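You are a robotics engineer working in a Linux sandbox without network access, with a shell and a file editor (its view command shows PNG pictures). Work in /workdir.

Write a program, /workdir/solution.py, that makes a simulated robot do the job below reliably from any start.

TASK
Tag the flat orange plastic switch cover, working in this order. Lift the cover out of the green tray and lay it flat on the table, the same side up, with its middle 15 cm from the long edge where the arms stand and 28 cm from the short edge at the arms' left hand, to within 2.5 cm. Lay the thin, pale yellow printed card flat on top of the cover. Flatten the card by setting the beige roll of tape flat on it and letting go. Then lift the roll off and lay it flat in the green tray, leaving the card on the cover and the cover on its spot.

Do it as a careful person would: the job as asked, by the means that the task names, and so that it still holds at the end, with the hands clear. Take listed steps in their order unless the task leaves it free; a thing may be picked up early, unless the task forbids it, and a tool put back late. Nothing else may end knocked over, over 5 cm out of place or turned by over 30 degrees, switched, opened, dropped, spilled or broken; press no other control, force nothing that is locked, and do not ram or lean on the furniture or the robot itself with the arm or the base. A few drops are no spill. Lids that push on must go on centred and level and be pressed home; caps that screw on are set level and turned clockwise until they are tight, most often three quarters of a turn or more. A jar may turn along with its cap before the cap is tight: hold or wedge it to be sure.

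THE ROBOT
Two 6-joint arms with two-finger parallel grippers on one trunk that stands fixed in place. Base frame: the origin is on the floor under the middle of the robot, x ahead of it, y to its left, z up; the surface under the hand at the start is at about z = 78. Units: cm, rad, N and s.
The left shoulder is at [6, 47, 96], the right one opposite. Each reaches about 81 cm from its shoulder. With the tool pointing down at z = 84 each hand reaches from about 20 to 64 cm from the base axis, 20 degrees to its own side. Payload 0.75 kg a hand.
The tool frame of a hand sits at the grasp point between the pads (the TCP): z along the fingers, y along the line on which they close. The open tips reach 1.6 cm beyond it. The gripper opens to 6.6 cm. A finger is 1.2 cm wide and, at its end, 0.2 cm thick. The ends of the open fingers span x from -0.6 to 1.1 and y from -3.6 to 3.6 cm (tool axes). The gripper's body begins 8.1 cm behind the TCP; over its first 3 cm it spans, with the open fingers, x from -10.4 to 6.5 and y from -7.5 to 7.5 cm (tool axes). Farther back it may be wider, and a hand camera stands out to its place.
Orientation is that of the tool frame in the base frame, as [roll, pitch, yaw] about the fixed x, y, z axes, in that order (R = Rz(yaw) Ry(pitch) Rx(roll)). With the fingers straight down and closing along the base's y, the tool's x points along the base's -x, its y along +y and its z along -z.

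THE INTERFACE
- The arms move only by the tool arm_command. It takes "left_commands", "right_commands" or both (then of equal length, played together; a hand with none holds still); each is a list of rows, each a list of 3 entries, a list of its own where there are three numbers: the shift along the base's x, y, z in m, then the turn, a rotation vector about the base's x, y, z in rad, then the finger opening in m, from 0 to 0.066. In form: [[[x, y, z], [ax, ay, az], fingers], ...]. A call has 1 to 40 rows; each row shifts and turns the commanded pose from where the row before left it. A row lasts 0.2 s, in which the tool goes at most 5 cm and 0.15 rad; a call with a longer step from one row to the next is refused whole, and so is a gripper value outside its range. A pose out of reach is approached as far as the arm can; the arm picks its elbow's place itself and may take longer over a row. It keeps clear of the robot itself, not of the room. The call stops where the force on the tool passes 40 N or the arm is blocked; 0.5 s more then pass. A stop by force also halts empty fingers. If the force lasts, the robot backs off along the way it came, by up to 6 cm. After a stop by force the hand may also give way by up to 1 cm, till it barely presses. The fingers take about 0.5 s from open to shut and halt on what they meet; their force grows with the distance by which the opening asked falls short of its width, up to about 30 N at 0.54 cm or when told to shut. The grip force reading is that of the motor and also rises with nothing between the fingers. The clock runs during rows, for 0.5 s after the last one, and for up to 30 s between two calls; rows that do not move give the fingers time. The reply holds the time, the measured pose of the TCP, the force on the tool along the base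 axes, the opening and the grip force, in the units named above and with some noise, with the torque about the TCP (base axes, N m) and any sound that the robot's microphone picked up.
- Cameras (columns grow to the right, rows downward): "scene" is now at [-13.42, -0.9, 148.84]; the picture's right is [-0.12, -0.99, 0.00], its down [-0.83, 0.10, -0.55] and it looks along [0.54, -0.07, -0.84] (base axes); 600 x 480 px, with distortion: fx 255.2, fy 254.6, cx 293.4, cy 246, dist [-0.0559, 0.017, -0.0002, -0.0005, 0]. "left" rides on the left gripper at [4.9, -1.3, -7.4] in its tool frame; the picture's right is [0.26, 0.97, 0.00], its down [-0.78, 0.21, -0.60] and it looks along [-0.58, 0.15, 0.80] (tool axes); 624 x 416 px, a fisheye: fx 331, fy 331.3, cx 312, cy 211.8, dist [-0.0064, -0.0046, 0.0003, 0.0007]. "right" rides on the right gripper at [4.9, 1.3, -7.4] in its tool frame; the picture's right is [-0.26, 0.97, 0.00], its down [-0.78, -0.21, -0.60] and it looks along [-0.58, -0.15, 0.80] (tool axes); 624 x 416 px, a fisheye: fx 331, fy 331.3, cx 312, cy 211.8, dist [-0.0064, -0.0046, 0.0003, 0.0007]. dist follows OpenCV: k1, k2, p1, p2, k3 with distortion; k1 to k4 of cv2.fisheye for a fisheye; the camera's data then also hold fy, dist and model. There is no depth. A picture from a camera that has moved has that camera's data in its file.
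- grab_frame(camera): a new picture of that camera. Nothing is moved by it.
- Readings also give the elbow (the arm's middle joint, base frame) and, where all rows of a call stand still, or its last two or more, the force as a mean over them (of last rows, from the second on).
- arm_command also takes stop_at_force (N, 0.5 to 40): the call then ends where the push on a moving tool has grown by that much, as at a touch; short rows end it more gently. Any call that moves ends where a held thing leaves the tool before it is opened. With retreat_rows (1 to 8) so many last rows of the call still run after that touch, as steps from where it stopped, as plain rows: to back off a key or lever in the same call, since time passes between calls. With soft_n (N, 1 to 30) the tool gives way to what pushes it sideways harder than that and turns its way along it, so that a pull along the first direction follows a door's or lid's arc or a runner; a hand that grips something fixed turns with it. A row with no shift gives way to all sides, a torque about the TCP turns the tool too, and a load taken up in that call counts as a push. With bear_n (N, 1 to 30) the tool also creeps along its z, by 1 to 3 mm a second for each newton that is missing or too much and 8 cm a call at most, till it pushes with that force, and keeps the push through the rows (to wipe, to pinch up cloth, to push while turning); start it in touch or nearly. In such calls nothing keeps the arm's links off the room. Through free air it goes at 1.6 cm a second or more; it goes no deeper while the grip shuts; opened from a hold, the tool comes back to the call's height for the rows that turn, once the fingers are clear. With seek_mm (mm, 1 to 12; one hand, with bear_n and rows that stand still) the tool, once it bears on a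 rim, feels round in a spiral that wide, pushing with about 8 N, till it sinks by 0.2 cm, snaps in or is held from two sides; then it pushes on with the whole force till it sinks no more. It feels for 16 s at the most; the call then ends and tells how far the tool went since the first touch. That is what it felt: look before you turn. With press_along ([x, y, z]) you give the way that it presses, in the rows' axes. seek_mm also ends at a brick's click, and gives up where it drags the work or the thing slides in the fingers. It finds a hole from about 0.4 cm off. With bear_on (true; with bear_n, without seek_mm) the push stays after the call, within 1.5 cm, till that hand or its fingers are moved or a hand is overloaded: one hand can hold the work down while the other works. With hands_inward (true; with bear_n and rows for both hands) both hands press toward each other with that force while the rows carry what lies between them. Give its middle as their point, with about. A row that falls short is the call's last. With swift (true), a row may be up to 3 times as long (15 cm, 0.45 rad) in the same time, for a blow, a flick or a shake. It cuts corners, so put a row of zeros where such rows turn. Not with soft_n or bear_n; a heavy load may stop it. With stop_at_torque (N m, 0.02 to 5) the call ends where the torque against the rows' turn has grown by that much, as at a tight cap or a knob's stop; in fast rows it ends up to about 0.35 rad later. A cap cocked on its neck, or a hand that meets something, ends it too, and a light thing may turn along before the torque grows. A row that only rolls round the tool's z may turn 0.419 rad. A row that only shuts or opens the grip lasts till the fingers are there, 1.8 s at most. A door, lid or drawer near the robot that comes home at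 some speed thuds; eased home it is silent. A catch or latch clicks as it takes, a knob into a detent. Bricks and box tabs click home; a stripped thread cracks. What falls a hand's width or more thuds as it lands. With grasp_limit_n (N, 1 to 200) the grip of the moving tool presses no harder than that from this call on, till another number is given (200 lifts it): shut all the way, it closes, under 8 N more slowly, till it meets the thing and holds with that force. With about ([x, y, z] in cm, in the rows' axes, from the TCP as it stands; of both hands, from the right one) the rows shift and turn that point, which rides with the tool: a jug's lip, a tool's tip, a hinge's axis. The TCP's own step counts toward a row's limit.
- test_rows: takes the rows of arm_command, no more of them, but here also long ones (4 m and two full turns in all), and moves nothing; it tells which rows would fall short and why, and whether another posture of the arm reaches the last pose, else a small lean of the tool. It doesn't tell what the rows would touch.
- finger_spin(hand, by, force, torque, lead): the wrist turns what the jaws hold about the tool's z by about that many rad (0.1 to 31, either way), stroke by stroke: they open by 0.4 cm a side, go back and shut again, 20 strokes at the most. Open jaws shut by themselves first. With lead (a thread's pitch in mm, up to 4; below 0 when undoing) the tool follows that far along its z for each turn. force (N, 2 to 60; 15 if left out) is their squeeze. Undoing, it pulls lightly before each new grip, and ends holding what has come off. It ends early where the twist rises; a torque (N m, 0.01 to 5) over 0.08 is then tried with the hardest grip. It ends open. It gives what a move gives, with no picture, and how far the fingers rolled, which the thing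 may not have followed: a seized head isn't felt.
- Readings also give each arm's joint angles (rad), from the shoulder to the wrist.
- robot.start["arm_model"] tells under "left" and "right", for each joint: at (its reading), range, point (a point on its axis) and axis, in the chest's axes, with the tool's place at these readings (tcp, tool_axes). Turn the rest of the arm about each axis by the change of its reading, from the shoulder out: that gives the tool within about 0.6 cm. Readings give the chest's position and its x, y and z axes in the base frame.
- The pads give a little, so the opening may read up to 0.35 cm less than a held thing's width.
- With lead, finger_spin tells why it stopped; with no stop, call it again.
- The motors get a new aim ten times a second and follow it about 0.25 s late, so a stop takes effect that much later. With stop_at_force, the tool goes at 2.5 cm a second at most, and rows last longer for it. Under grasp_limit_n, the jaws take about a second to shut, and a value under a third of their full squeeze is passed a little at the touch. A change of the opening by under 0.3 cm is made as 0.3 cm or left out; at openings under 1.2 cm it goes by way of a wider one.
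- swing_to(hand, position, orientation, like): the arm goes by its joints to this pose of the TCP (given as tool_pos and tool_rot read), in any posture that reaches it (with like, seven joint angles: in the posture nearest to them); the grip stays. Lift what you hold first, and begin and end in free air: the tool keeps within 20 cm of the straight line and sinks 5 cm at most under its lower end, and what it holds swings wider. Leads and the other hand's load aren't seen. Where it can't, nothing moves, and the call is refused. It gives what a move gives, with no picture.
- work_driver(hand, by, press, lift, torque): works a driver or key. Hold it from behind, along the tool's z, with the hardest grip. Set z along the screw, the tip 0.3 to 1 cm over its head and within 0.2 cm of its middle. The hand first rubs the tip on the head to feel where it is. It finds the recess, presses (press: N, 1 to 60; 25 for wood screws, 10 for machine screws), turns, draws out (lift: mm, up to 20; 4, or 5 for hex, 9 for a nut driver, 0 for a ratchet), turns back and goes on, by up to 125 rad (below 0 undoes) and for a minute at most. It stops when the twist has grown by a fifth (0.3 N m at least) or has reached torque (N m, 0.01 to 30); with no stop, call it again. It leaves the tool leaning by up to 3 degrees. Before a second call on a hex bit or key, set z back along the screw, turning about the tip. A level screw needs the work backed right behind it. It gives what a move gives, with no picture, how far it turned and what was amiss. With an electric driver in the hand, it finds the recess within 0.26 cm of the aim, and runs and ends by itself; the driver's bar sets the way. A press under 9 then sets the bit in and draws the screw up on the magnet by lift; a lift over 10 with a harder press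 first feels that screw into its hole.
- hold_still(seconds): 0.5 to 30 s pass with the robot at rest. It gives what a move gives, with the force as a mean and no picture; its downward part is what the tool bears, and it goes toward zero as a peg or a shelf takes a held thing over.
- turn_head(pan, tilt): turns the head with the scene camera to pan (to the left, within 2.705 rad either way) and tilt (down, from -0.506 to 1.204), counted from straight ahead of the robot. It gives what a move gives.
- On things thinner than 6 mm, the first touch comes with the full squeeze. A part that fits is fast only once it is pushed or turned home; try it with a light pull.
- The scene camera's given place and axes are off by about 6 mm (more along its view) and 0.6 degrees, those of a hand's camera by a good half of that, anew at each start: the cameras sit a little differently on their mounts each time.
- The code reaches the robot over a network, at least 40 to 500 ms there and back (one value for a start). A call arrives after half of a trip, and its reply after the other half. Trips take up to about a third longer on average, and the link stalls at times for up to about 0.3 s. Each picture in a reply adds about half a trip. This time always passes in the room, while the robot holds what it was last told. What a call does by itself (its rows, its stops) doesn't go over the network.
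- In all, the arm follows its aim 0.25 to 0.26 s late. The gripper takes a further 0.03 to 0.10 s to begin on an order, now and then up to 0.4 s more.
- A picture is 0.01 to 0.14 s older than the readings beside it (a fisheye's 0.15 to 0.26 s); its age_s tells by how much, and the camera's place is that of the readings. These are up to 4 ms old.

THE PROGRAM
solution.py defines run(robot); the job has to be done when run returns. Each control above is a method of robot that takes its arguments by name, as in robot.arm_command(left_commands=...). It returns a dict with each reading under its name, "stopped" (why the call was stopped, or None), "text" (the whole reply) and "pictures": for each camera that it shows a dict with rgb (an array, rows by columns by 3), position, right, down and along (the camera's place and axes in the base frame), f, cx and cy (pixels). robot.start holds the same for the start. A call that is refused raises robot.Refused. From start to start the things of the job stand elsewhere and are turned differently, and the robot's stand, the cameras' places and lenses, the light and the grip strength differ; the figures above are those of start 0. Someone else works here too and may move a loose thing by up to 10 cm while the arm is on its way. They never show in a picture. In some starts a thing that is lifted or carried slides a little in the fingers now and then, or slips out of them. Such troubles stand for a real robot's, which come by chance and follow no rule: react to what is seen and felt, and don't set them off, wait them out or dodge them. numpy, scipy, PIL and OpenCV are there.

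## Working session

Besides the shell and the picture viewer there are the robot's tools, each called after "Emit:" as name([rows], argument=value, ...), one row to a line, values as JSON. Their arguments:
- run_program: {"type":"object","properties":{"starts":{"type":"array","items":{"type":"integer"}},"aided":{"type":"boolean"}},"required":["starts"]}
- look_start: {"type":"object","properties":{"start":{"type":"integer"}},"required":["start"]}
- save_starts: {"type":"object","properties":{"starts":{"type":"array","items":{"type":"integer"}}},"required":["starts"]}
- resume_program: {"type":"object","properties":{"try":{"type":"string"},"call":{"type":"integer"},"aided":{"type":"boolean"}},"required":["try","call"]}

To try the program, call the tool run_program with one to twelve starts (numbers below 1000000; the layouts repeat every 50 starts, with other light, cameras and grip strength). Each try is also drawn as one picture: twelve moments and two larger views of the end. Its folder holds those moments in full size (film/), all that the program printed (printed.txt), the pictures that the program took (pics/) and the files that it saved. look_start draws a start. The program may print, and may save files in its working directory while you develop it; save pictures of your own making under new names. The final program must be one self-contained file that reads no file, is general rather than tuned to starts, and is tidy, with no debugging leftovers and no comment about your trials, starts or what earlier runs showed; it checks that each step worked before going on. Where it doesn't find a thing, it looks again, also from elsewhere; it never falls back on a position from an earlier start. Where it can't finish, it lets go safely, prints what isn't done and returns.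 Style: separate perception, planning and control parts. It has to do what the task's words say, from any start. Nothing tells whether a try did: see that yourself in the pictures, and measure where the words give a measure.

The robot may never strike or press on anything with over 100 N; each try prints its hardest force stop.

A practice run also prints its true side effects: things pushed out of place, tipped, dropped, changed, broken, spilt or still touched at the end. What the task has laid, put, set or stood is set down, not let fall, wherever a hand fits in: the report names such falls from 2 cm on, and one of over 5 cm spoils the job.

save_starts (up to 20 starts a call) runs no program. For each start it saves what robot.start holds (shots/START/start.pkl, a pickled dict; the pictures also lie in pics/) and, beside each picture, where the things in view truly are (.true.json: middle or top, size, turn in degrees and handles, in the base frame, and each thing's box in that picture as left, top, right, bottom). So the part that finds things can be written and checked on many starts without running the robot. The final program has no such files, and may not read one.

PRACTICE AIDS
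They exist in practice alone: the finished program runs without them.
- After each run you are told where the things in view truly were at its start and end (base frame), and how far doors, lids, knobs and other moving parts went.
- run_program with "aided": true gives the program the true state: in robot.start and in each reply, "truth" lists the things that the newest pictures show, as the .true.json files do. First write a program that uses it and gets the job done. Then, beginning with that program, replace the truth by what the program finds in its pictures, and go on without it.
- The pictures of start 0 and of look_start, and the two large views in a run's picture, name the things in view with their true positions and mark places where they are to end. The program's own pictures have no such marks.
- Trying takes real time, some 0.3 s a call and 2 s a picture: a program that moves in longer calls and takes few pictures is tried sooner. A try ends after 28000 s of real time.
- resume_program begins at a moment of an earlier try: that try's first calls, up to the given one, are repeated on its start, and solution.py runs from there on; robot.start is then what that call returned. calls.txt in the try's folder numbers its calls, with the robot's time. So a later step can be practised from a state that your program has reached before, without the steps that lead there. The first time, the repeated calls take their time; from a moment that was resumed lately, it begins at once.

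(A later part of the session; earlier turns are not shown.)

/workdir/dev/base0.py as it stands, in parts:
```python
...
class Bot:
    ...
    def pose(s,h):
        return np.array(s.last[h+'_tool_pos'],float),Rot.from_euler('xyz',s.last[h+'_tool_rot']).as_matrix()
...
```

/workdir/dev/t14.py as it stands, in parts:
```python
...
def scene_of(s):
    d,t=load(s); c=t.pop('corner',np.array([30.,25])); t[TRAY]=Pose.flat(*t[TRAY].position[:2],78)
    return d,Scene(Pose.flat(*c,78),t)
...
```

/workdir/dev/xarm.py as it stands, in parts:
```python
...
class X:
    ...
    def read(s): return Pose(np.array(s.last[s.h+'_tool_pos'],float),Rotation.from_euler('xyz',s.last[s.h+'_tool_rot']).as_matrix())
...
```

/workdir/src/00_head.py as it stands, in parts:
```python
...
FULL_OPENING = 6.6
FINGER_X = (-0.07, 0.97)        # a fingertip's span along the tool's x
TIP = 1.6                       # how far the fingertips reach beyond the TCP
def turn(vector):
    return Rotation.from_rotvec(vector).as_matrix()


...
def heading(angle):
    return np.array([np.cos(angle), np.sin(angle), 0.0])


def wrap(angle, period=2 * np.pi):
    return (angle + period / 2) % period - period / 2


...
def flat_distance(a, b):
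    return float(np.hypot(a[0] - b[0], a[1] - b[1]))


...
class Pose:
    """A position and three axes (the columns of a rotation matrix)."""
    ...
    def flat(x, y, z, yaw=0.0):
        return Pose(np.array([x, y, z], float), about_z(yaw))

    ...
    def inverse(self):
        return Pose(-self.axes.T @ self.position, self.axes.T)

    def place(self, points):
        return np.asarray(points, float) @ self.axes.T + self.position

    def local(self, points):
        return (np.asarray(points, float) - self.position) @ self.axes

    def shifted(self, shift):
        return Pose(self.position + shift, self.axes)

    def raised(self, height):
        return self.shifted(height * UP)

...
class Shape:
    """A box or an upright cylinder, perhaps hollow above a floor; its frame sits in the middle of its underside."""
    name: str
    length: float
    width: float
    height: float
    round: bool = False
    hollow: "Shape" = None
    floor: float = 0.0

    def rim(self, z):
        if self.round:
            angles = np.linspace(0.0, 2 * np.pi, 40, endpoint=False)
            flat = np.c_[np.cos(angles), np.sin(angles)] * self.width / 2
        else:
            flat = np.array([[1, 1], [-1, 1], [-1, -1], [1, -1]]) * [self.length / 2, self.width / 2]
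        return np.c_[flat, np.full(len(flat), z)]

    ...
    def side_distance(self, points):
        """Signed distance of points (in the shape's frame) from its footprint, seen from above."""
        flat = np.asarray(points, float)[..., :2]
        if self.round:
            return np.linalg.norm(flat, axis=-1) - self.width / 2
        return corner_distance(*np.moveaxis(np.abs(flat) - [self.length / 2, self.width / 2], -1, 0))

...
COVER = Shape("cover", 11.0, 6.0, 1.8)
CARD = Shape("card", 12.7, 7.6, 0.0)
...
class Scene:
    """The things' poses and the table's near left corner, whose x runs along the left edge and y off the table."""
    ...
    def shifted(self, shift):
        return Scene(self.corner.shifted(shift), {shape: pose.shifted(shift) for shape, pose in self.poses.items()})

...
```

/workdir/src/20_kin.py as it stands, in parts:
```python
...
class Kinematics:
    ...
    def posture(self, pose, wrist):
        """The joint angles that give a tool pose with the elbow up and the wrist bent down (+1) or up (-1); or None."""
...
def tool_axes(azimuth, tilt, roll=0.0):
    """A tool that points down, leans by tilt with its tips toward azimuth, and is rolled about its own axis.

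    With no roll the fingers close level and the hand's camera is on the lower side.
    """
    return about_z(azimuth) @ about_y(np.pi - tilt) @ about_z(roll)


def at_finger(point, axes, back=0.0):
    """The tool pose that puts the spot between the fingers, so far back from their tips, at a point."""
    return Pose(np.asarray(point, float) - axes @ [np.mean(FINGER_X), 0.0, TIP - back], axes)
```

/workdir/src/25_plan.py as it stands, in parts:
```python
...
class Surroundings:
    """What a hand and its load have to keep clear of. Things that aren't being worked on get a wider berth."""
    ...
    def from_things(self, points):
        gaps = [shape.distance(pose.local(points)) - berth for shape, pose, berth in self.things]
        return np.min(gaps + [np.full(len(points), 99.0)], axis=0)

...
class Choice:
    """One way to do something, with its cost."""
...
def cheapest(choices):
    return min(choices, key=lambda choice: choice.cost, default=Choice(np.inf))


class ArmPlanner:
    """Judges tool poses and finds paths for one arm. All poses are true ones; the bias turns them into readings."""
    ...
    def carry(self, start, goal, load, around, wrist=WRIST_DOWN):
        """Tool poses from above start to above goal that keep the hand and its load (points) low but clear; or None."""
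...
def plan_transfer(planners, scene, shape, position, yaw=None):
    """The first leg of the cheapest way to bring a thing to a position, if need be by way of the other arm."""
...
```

```bash
cd /workdir; cat > src/27_card.py <<'E'

def tipped(pose, pivot, azimuth, angle):
    """A pose turned about a level axis through a pivot, so that what pointed toward azimuth dips by an angle."""
    swing = turn(angle * heading(azimuth + np.pi / 2))
    return Pose(pivot + swing @ (pose.position - pivot), swing @ pose.axes)


def azimuth_of(tool):
    return float(np.arctan2(tool.axes[1, 2], tool.axes[0, 2]))


def card_grips(card, azimuth):
    """Tool poses (in the card's frame) that hold the card by its faces with a level hand pointing toward azimuth."""
    forward = heading(azimuth - card.yaw)
    axes = tool_axes(azimuth - card.yaw, np.pi / 2, -np.pi / 2)
    for aside in np.arange(-5.0, 5.1, 1.0):
        line = aside * axes[:, 0] + np.arange(-8.0, 0.0, 0.05)[:, None] * forward
        on_card = line[CARD.side_distance(line) < 0.0]
        if len(on_card):
            depth = -CARD.side_distance(on_card[0] + CARD_OVERLAP * forward)
            if depth > 0.9:
                yield Choice(0.05 * aside ** 2 + 1.5 * (CARD_OVERLAP - depth), at_finger(on_card[0], axes, CARD_OVERLAP))


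def under_card(held, opening):
    """The pose of a hand that has opened this wide with its lower finger where it was in the held pose."""
    return held.shifted(-held.axes[:, 1] * opening / 2)


def near_edge(tool):
    """Where the edge of a held card crosses the fingers."""
    return tool.place([np.mean(FINGER_X), 0.0, TIP - CARD_OVERLAP])


@dataclass
class Pinch:
    """The open hand around the card's overhang, the shut hand with the card's far end on the table, and the grip."""
    opened: Pose
    shut: Pose
    grip: Pose


def pinch_choices(planner, scene, azimuths):
    """For each azimuth, the cheapest way to take the overhanging card by its faces."""
    card = scene.poses[CARD]
    around = Surroundings(scene, without=[CARD])
    for azimuth in azimuths:
        choices = []
        for grip in card_grips(card, azimuth):
            level = card @ grip.pose
            room = scene.corner.local(level.place([[x, 0.0, TIP] for x in FINGER_X]))[:, 1].min()
            length = np.max((card.place(CARD.corners) - near_edge(level)) @ heading(azimuth))
            for dip in np.radians([8, 14, 20]) if room > 0.5 else ():
                dipped = tipped(level, near_edge(level), azimuth, dip)
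                opened = under_card(dipped, FULL_OPENING).raised(-1.2)
                shut = opened.raised(max(0.0, length * np.sin(dip) - 2.2))
                cost = (grip.cost + 8.0 * dip ** 2 + 0.1 * length + 2.0 * np.exp(-room / 0.5)
                        + planner.cost(opened, FULL_OPENING, around, WRIST_UP))
                if cost < np.inf:
                    choices.append(Choice(cost, then=Pinch(opened, shut, grip.pose)))
        if choices:
            yield cheapest(choices)


@dataclass
class Laying:
    """The card's final pose, and how the hand tips it: about which point, toward which azimuth and by how much."""
    card: Pose
    grip: Pose
    pivot: np.ndarray
    azimuth: float
    dip: float

    def tool(self, share):
        """The tool pose when this share of the fingers' opening and of the card's lowering is done."""
        level = self.card @ self.grip
        edge = near_edge(tipped(level, self.pivot, self.azimuth, self.dip * (1.0 - share)))
        dipped = tipped(level, near_edge(level), self.azimuth, self.dip)
        return under_card(dipped.shifted(edge - near_edge(level)), share * FULL_OPENING)


def plan_laying(planner, scene, grip):
    """The cheapest way to lay the held card on the cover: far end first, with the lower finger ending beside it."""
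    cover = scene.poses[COVER]
    top = cover.place(COVER.rim(COVER.height))
    around = Surroundings(scene, without=[CARD], close=[COVER])
    others = Surroundings(scene, without=[CARD, COVER])
    choices = []
    for azimuth in np.radians(np.arange(-150, 61, 7.5)):
        centred = Pose.flat(*top.mean(axis=0), azimuth - azimuth_of(grip))
        for offset in np.arange(0.0, 2.1, 0.25):
            card = centred.shifted(-offset * heading(azimuth))
            if COVER.side_distance(cover.local((card @ grip).place([[x, 0.0, TIP] for x in FINGER_X]))).min() > 0.2:
                break
        corners = card.place(CARD.corners)
        shared = cv2.intersectConvexConvex(*(c[:, :2].astype(np.float32) for c in (corners, top)))[1][:, 0]
        pivot = np.r_[shared[np.argmax(shared @ heading(azimuth)[:2])], top[0, 2]]
        beyond = np.max((corners - pivot) @ heading(azimuth))
        for dip in np.radians([27, 32, 38]):
            if beyond * np.sin(dip) > COVER.height - 0.2 or others.from_things(card.place(CARD.skeleton)).min() < -0.3:
                continue
            laying = Laying(card, grip, pivot, azimuth, dip)
            lowered = laying.tool(1.0)
            poses = ((laying.tool(0.0), 0.0), (lowered, FULL_OPENING), (lowered.shifted(-2 * heading(azimuth)), FULL_OPENING))
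            cost = max(planner.cost(pose, opening, around, WRIST_UP) for pose, opening in poses)
            choices.append(Choice(cost + 5.0 * dip ** 2 + 0.7 * offset + 0.5 * beyond
                                  + 3.0 * np.sin(card.yaw - cover.yaw) ** 2, then=laying))
    return cheapest(choices)


def plan_pinch(planner, scene, azimuths=np.radians(np.arange(-110, -19, 7.5))):
    """The cheapest way to take the overhanging card, counting what laying it down will then cost."""
    best = Choice(np.inf)
    for pinch in sorted(pinch_choices(planner, scene, azimuths), key=lambda choice: choice.cost):
        cost = pinch.cost + plan_laying(planner, scene, pinch.then.grip).cost
        best = min(best, Choice(cost, then=pinch.then), key=lambda choice: choice.cost)
    return best


def overhang_goal(scene):
    """The y (in the corner's frame) at which the card's middle should lie to be taken."""
    card = scene.corner.inverse() @ scene.poses[CARD]
    reach = card.place(CARD.corners)[:, 1].max() - card.position[1]
    return min(-CARD_INSIDE, CARD_OVERHANG - reach)


@dataclass
class Stroke:
    """A shut hand's pose, and the level shift by which it then moves the card."""
    tool: Pose
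    shift: np.ndarray


def plan_stroke(planner, around, point, shift):
    """The cheapest way to move the shut fingertips from a point by a shift."""
    toward = point + shift / 2 - planner.model.shoulder
    choices = []
    for aside, tilt, roll in product((0.0, -0.5, 0.5), np.radians([10, 22, 34, 46]), np.radians([0, -45, -90, 45, 90])):
        tool = at_finger(point, tool_axes(np.arctan2(toward[1], toward[0]) + aside, tilt, roll))
        cost = max(planner.cost(tool.shifted(share * shift).raised(0.8), 0.0, around) for share in (0.0, 0.5, 1.0))
        choices.append(Choice(cost + 4.0 * tilt ** 3 + 0.5 * abs(aside), then=Stroke(tool, shift)))
    return cheapest(choices)


def plan_drag(planner, scene):
    """The next straight stroke that slides the card toward a place at the left edge where it can be taken."""
    card = scene.poses[CARD]
    start = scene.corner.local(card.position)
    around = Surroundings(scene, without=[CARD])
    present_gap = around.from_things(card.place(CARD.skeleton)).min()

    def passable(a, b):
        shifts = (np.linspace(a, b, 12) - start) @ scene.corner.axes.T
        points = (card.place(CARD.skeleton) + shifts[:, None]).reshape(-1, 3)
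        return around.from_things(points).min() > min(0.5, present_gap - 0.1)

    best = Choice(np.inf)
    for x in sorted({start[0], *np.arange(10.0, 40.0, 4.0)}, key=lambda x: abs(x - start[0])):
        goal = np.array([x, overhang_goal(scene), start[2]])
        detours = [np.array([far, start[1], start[2]]) for far in (x, x + 6.0, x - 6.0)]
        via = next((v for v in [goal] + detours if passable(start, v) and passable(v, goal)), None)
        if via is None:
            continue
        cost = 0.12 * (flat_distance(start, via) + flat_distance(via, goal)) + (0.0 if via is goal else 3.0)
        if cost + 4.0 > best.cost:
            continue
        later = Scene(scene.corner, {**scene.poses, CARD: card.shifted(scene.corner.axes @ (goal - start))})
        cost += plan_pinch(planner, later, np.radians([-90, -75, -60, -45, -30])).cost
        if cost < best.cost:
            stroke = plan_stroke(planner, around, card.position + scene.corner.axes @ [-1.0, -1.5, 0.0],
                                 scene.corner.axes @ (via - start))
            best = min(best, Choice(cost + stroke.cost, then=stroke.then), key=lambda choice: choice.cost)
    return best.then

E
cat > dev/t15.py <<'E'
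__name__='x'; exec(open('dev/t14.py').read())
for s in range(30):
    d,sc=scene_of(s); P={h:ArmPlanner(d,h) for h in ('left','right')}; t0=time.time(); L=P['left']
    for i in range(3):
        leg=plan_transfer(P.values(),sc,COVER,sc.spot,sc.poses[CARD].yaw+0.8); sc.poses[COVER]=leg.place
        if flat_distance(leg.place.position,sc.spot)<0.1: break
    st=plan_drag(L,sc)
    if st is None: print(s,'no drag'); continue
    sc.poses[CARD]=sc.poses[CARD].shifted(st.shift)
    p=plan_pinch(L,sc)
    if p.then is None: print(s,'no pinch',st.shift); continue
    la=plan_laying(L,sc,p.then.grip); l=la.then; o=p.then.opened
    path=L.carry(p.then.shut,l.tool(0),p.then.grip.inverse().place(CARD.skeleton),Surroundings(sc,without=[CARD]),WRIST_UP)
    print(s,'drag',st.shift[:2].round(1),f"tilt{np.degrees(np.arccos(-st.tool.axes[2,2])):.0f} | pinch az{np.degrees(azimuth_of(o)):.0f} dip{np.degrees(np.arcsin(-o.axes[2,2])):.0f} c{p.cost-la.cost:.1f} q",L.posture(o,-1)[1:].round(1),f"| lay az{np.degrees(l.azimuth):.0f} dip{np.degrees(l.dip):.0f} off{flat_distance(l.card.position,sc.spot):.1f} mis{np.degrees(wrap(l.card.yaw-sc.poses[COVER].yaw,np.pi)):.0f} c{la.cost:.1f} q",L.posture(l.tool(0),-1)[3:].round(1),'carry',path and (round(max(p.position[2] for p in path),0),round(max(L.posture(p,-1)[4] for p in path),2)),round(time.time()-t0,1))
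E
python3 dev/t15.py | sed 's/np.float64//g'
```

```text
Traceback (most recent call last):
  File "/workdir/dev/t15.py", line 1, in <module>
    __name__='x'; exec(open('dev/t14.py').read())
                  ~~~~^^^^^^^^^^^^^^^^^^^^^^^^^^^
  File "<string>", line 1, in <module>
  File "<string>", line 2, in <module>
  File "/workdir/src/00_head.py", line 116, in <module>
    @dataclass(frozen=True)
     ~~~~~~~~~^^^^^^^^^^^^^
AttributeError: 'NoneType' object has no attribute '__dict__'. Did you mean: '__dir__'?
```

```bash
cd /workdir; sed -i 's/hollow: "Shape" = None/hollow: object = None/' src/00_head.py; python3 dev/t15.py | sed 's/np.float64//g'
```

```text
0 drag [-2.1  2.7] tilt34 | pinch az-65 dip8 c3.4 q [ 1.1  1.3 -1.2 -1.1  2.3] | lay az-7 dip32 off0.3 mis19 c4.5 q [ 1.9 -0.8  0.2] carry ((91.0), (-0.36)) 1.8
1 drag [-2.6  2.9] tilt22 | pinch az-88 dip8 c2.2 q [ 1.1  1.4 -1.6 -1.4  2.3] | lay az-7 dip32 off0.0 mis35 c5.5 q [ 2.  -1.   0.1] carry ((91.0), (-0.42)) 4.1
2 drag [0.  3.8] tilt10 | pinch az-80 dip8 c2.3 q [ 1.   1.6 -1.5 -1.4  2.1] | lay az0 dip32 off1.0 mis3 c4.3 q [ 1.9 -1.   0.3] carry ((91.0), (-0.53)) 3.5
3 drag [0. 3.] tilt22 | pinch az-58 dip8 c2.8 q [ 0.9  1.8 -1.  -1.2  1.9] | lay az0 dip32 off1.2 mis-1 c4.4 q [ 1.9 -1.   0.3] carry ((91.0), (-0.59)) 2.9
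4 drag [0.  3.7] tilt22 | pinch az-50 dip8 c2.9 q [ 0.9  1.8 -0.8 -1.1  1.9] | lay az-15 dip32 off1.0 mis-4 c4.6 q [ 1.9 -0.8  0.2] carry ((91.0), (-0.49)) 3.0
5 drag [-0.4  4.5] tilt22 | pinch az-65 dip8 c2.5 q [ 0.9  1.7 -1.2 -1.2  2.1] | lay az-15 dip32 off1.2 mis-4 c4.6 q [ 1.7 -0.8  0.4] carry ((91.0), (-0.48)) 3.4
6 drag [0.  5.1] tilt10 | pinch az-88 dip8 c2.2 q [ 1.   1.6 -1.6 -1.4  2.1] | lay az0 dip32 off1.5 mis-14 c4.7 q [ 2.  -1.1  0.3] carry ((91.0), (-0.53)) 3.8
7 drag [0.  3.5] tilt22 | pinch az-42 dip8 c3.9 q [ 1.   1.6 -0.7 -1.   1.9] | lay az-22 dip32 off0.8 mis6 c4.8 q [ 1.4 -0.6  0.6] carry ((91.0), (-0.44)) 2.0
8 drag [-3.7  8.6] tilt34 | pinch az-65 dip14 c3.3 q [ 1.1  1.3 -1.5 -1.1  2.4] | lay az0 dip32 off0.0 mis-34 c4.8 q [ 1.8 -0.9  0.4] carry ((90.0), (-0.4)) 2.6
9 drag [0.  7.7] tilt22 | pinch az-50 dip8 c3.6 q [ 0.9  1.8 -0.9 -1.1  1.9] | lay az15 dip32 off0.0 mis38 c5.0 q [ 2.  -1.2  0.4] carry ((91.0), (-0.65)) 4.1
10 drag [0.  4.4] tilt34 | pinch az-42 dip8 c4.3 q [ 1.   1.4 -0.9 -1.   2.1] | lay az-15 dip32 off0.0 mis27 c5.4 q [ 1.4 -0.6  0.6] carry ((91.0), (-0.4)) 2.1
11 drag [-4.6  5. ] tilt34 | pinch az-72 dip8 c2.6 q [ 1.1  1.4 -1.4 -1.3  2.3] | lay az7 dip32 off0.0 mis-39 c5.1 q [ 2.  -1.2  0.3] carry ((91.0), (-0.52)) 2.1
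12 drag [-4.1  3.6] tilt22 | pinch az-58 dip8 c3.3 q [ 1.   1.6 -1.1 -1.1  2.1] | lay az-7 dip32 off1.0 mis5 c4.6 q [ 1.7 -0.8  0.5] carry ((90.0), (-0.52)) 2.2
13 drag [-16.9   9.1] tilt34 | pinch az-35 dip8 c4.5 q [ 0.8  2.4 -0.  -1.5  1.6] | lay az-7 dip32 off1.0 mis-8 c5.4 q [ 2.  -0.9  0.1] carry ((89.0), (-0.7)) 2.8
14 drag [2.  3.5] tilt34 | pinch az-65 dip8 c3.2 q [ 1.1  1.4 -1.2 -1.1  2.2] | lay az-15 dip32 off1.2 mis1 c4.6 q [ 1.8 -0.8  0.3] carry ((91.0), (-0.42)) 2.6
15 drag [-2.9  5.4] tilt22 | pinch az-80 dip8 c2.2 q [ 1.   1.7 -1.4 -1.3  2.1] | lay az-15 dip32 off1.0 mis4 c4.4 q [ 1.8 -0.8  0.3] carry ((91.0), (-0.43)) 2.9
16 drag [-2.6  2.2] tilt34 | pinch az-50 dip8 c3.9 q [ 1.1  1.3 -1.  -1.   2.2] | lay az7 dip32 off0.0 mis23 c4.6 q [ 1.9 -1.   0.3] carry ((91.0), (-0.48)) 2.6
17 drag [-3.7  5.8] tilt22 | pinch az-72 dip8 c2.4 q [ 1.   1.5 -1.5 -1.3  2.2] | lay az15 dip32 off0.0 mis-34 c4.8 q [ 2.  -1.2  0.3] carry ((90.0), (-0.57)) 2.4
18 drag [0.  2.2] tilt46 | pinch az-42 dip14 c5.3 q [ 1.1  1.1 -1.1 -0.7  2.3] | lay az0 dip32 off0.5 mis12 c4.4 q [ 1.8 -0.9  0.4] carry ((91.0), (-0.32)) 1.0
19 drag [-3.8  5.7] tilt34 | pinch az-72 dip8 c2.7 q [ 1.   1.4 -1.4 -1.3  2.2] | lay az7 dip32 off1.0 mis4 c4.5 q [ 2.  -1.2  0.3] carry ((91.0), (-0.53)) 3.4
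20 drag [-0.6  5. ] tilt22 | pinch az-42 dip8 c3.7 q [ 0.9  1.8 -0.7 -1.1  1.8] | lay az7 dip32 off0.0 mis26 c5.4 q [ 2.  -1.1  0.4] carry ((91.0), (-0.66)) 3.3
21 drag [-4.   2.6] tilt22 | pinch az-72 dip8 c2.6 q [ 1.1  1.4 -1.4 -1.3  2.3] | lay az0 dip32 off1.2 mis-0 c4.4 q [ 1.9 -1.   0.4] carry ((91.0), (-0.5)) 2.5
22 drag [-7.1  2. ] tilt34 | pinch az-72 dip8 c2.8 q [ 1.1  1.4 -1.5 -1.3  2.3] | lay az7 dip32 off0.3 mis-41 c5.2 q [ 1.9 -1.   0.3] carry ((91.0), (-0.49)) 3.1
23 drag [-8.3  7. ] tilt22 | pinch az-65 dip8 c2.8 q [ 0.9  1.7 -1.3 -1.3  2.1] | lay az0 dip38 off0.0 mis-27 c4.6 q [ 2.  -0.9  0.2] carry ((91.0), (-0.41)) 3.3
24 drag [ 7.8 14.5] tilt10 | pinch az-65 dip8 c2.5 q [ 1.   1.5 -1.2 -1.2  2.2] | lay az7 dip32 off1.5 mis3 c5.2 q [ 2.  -1.2  0.3] carry ((90.0), (-0.56)) 3.8
25 drag [-1.9  9.3] tilt34 | pinch az-50 dip14 c3.8 q [ 1.1  1.3 -1.4 -1.   2.4] | lay az0 dip32 off1.0 mis0 c4.4 q [ 1.5 -0.8  0.7] carry ((90.0), (-0.47)) 3.7
26 drag [-5.   4.5] tilt34 | pinch az-72 dip8 c2.4 q [ 1.   1.5 -1.4 -1.3  2.2] | lay az7 dip32 off0.8 mis-15 c5.0 q [ 2.  -1.2  0.3] carry ((92.0), (-0.56)) 2.3
27 drag [0.  8.6] tilt22 | pinch az-73 dip8 c3.0 q [ 1.   1.5 -1.4 -1.3  2.2] | lay az0 dip32 off1.0 mis-2 c4.6 q [ 2.  -1.   0.2] carry ((91.0), (-0.47)) 3.3
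28 drag [-0.7  5.4] tilt34 | pinch az-50 dip8 c3.7 q [ 1.   1.4 -1.  -1.   2.1] | lay az15 dip32 off0.0 mis33 c4.9 q [ 2.  -1.2  0.4] carry ((90.0), (-0.57)) 3.1
29 drag [0.  4.2] tilt10 | pinch az-65 dip8 c2.5 q [ 0.9  1.8 -1.2 -1.2  2. ] | lay az-22 dip32 off1.2 mis-4 c5.0 q [ 1.5 -0.6  0.5] carry ((91.0), (-0.43)) 4.6
```

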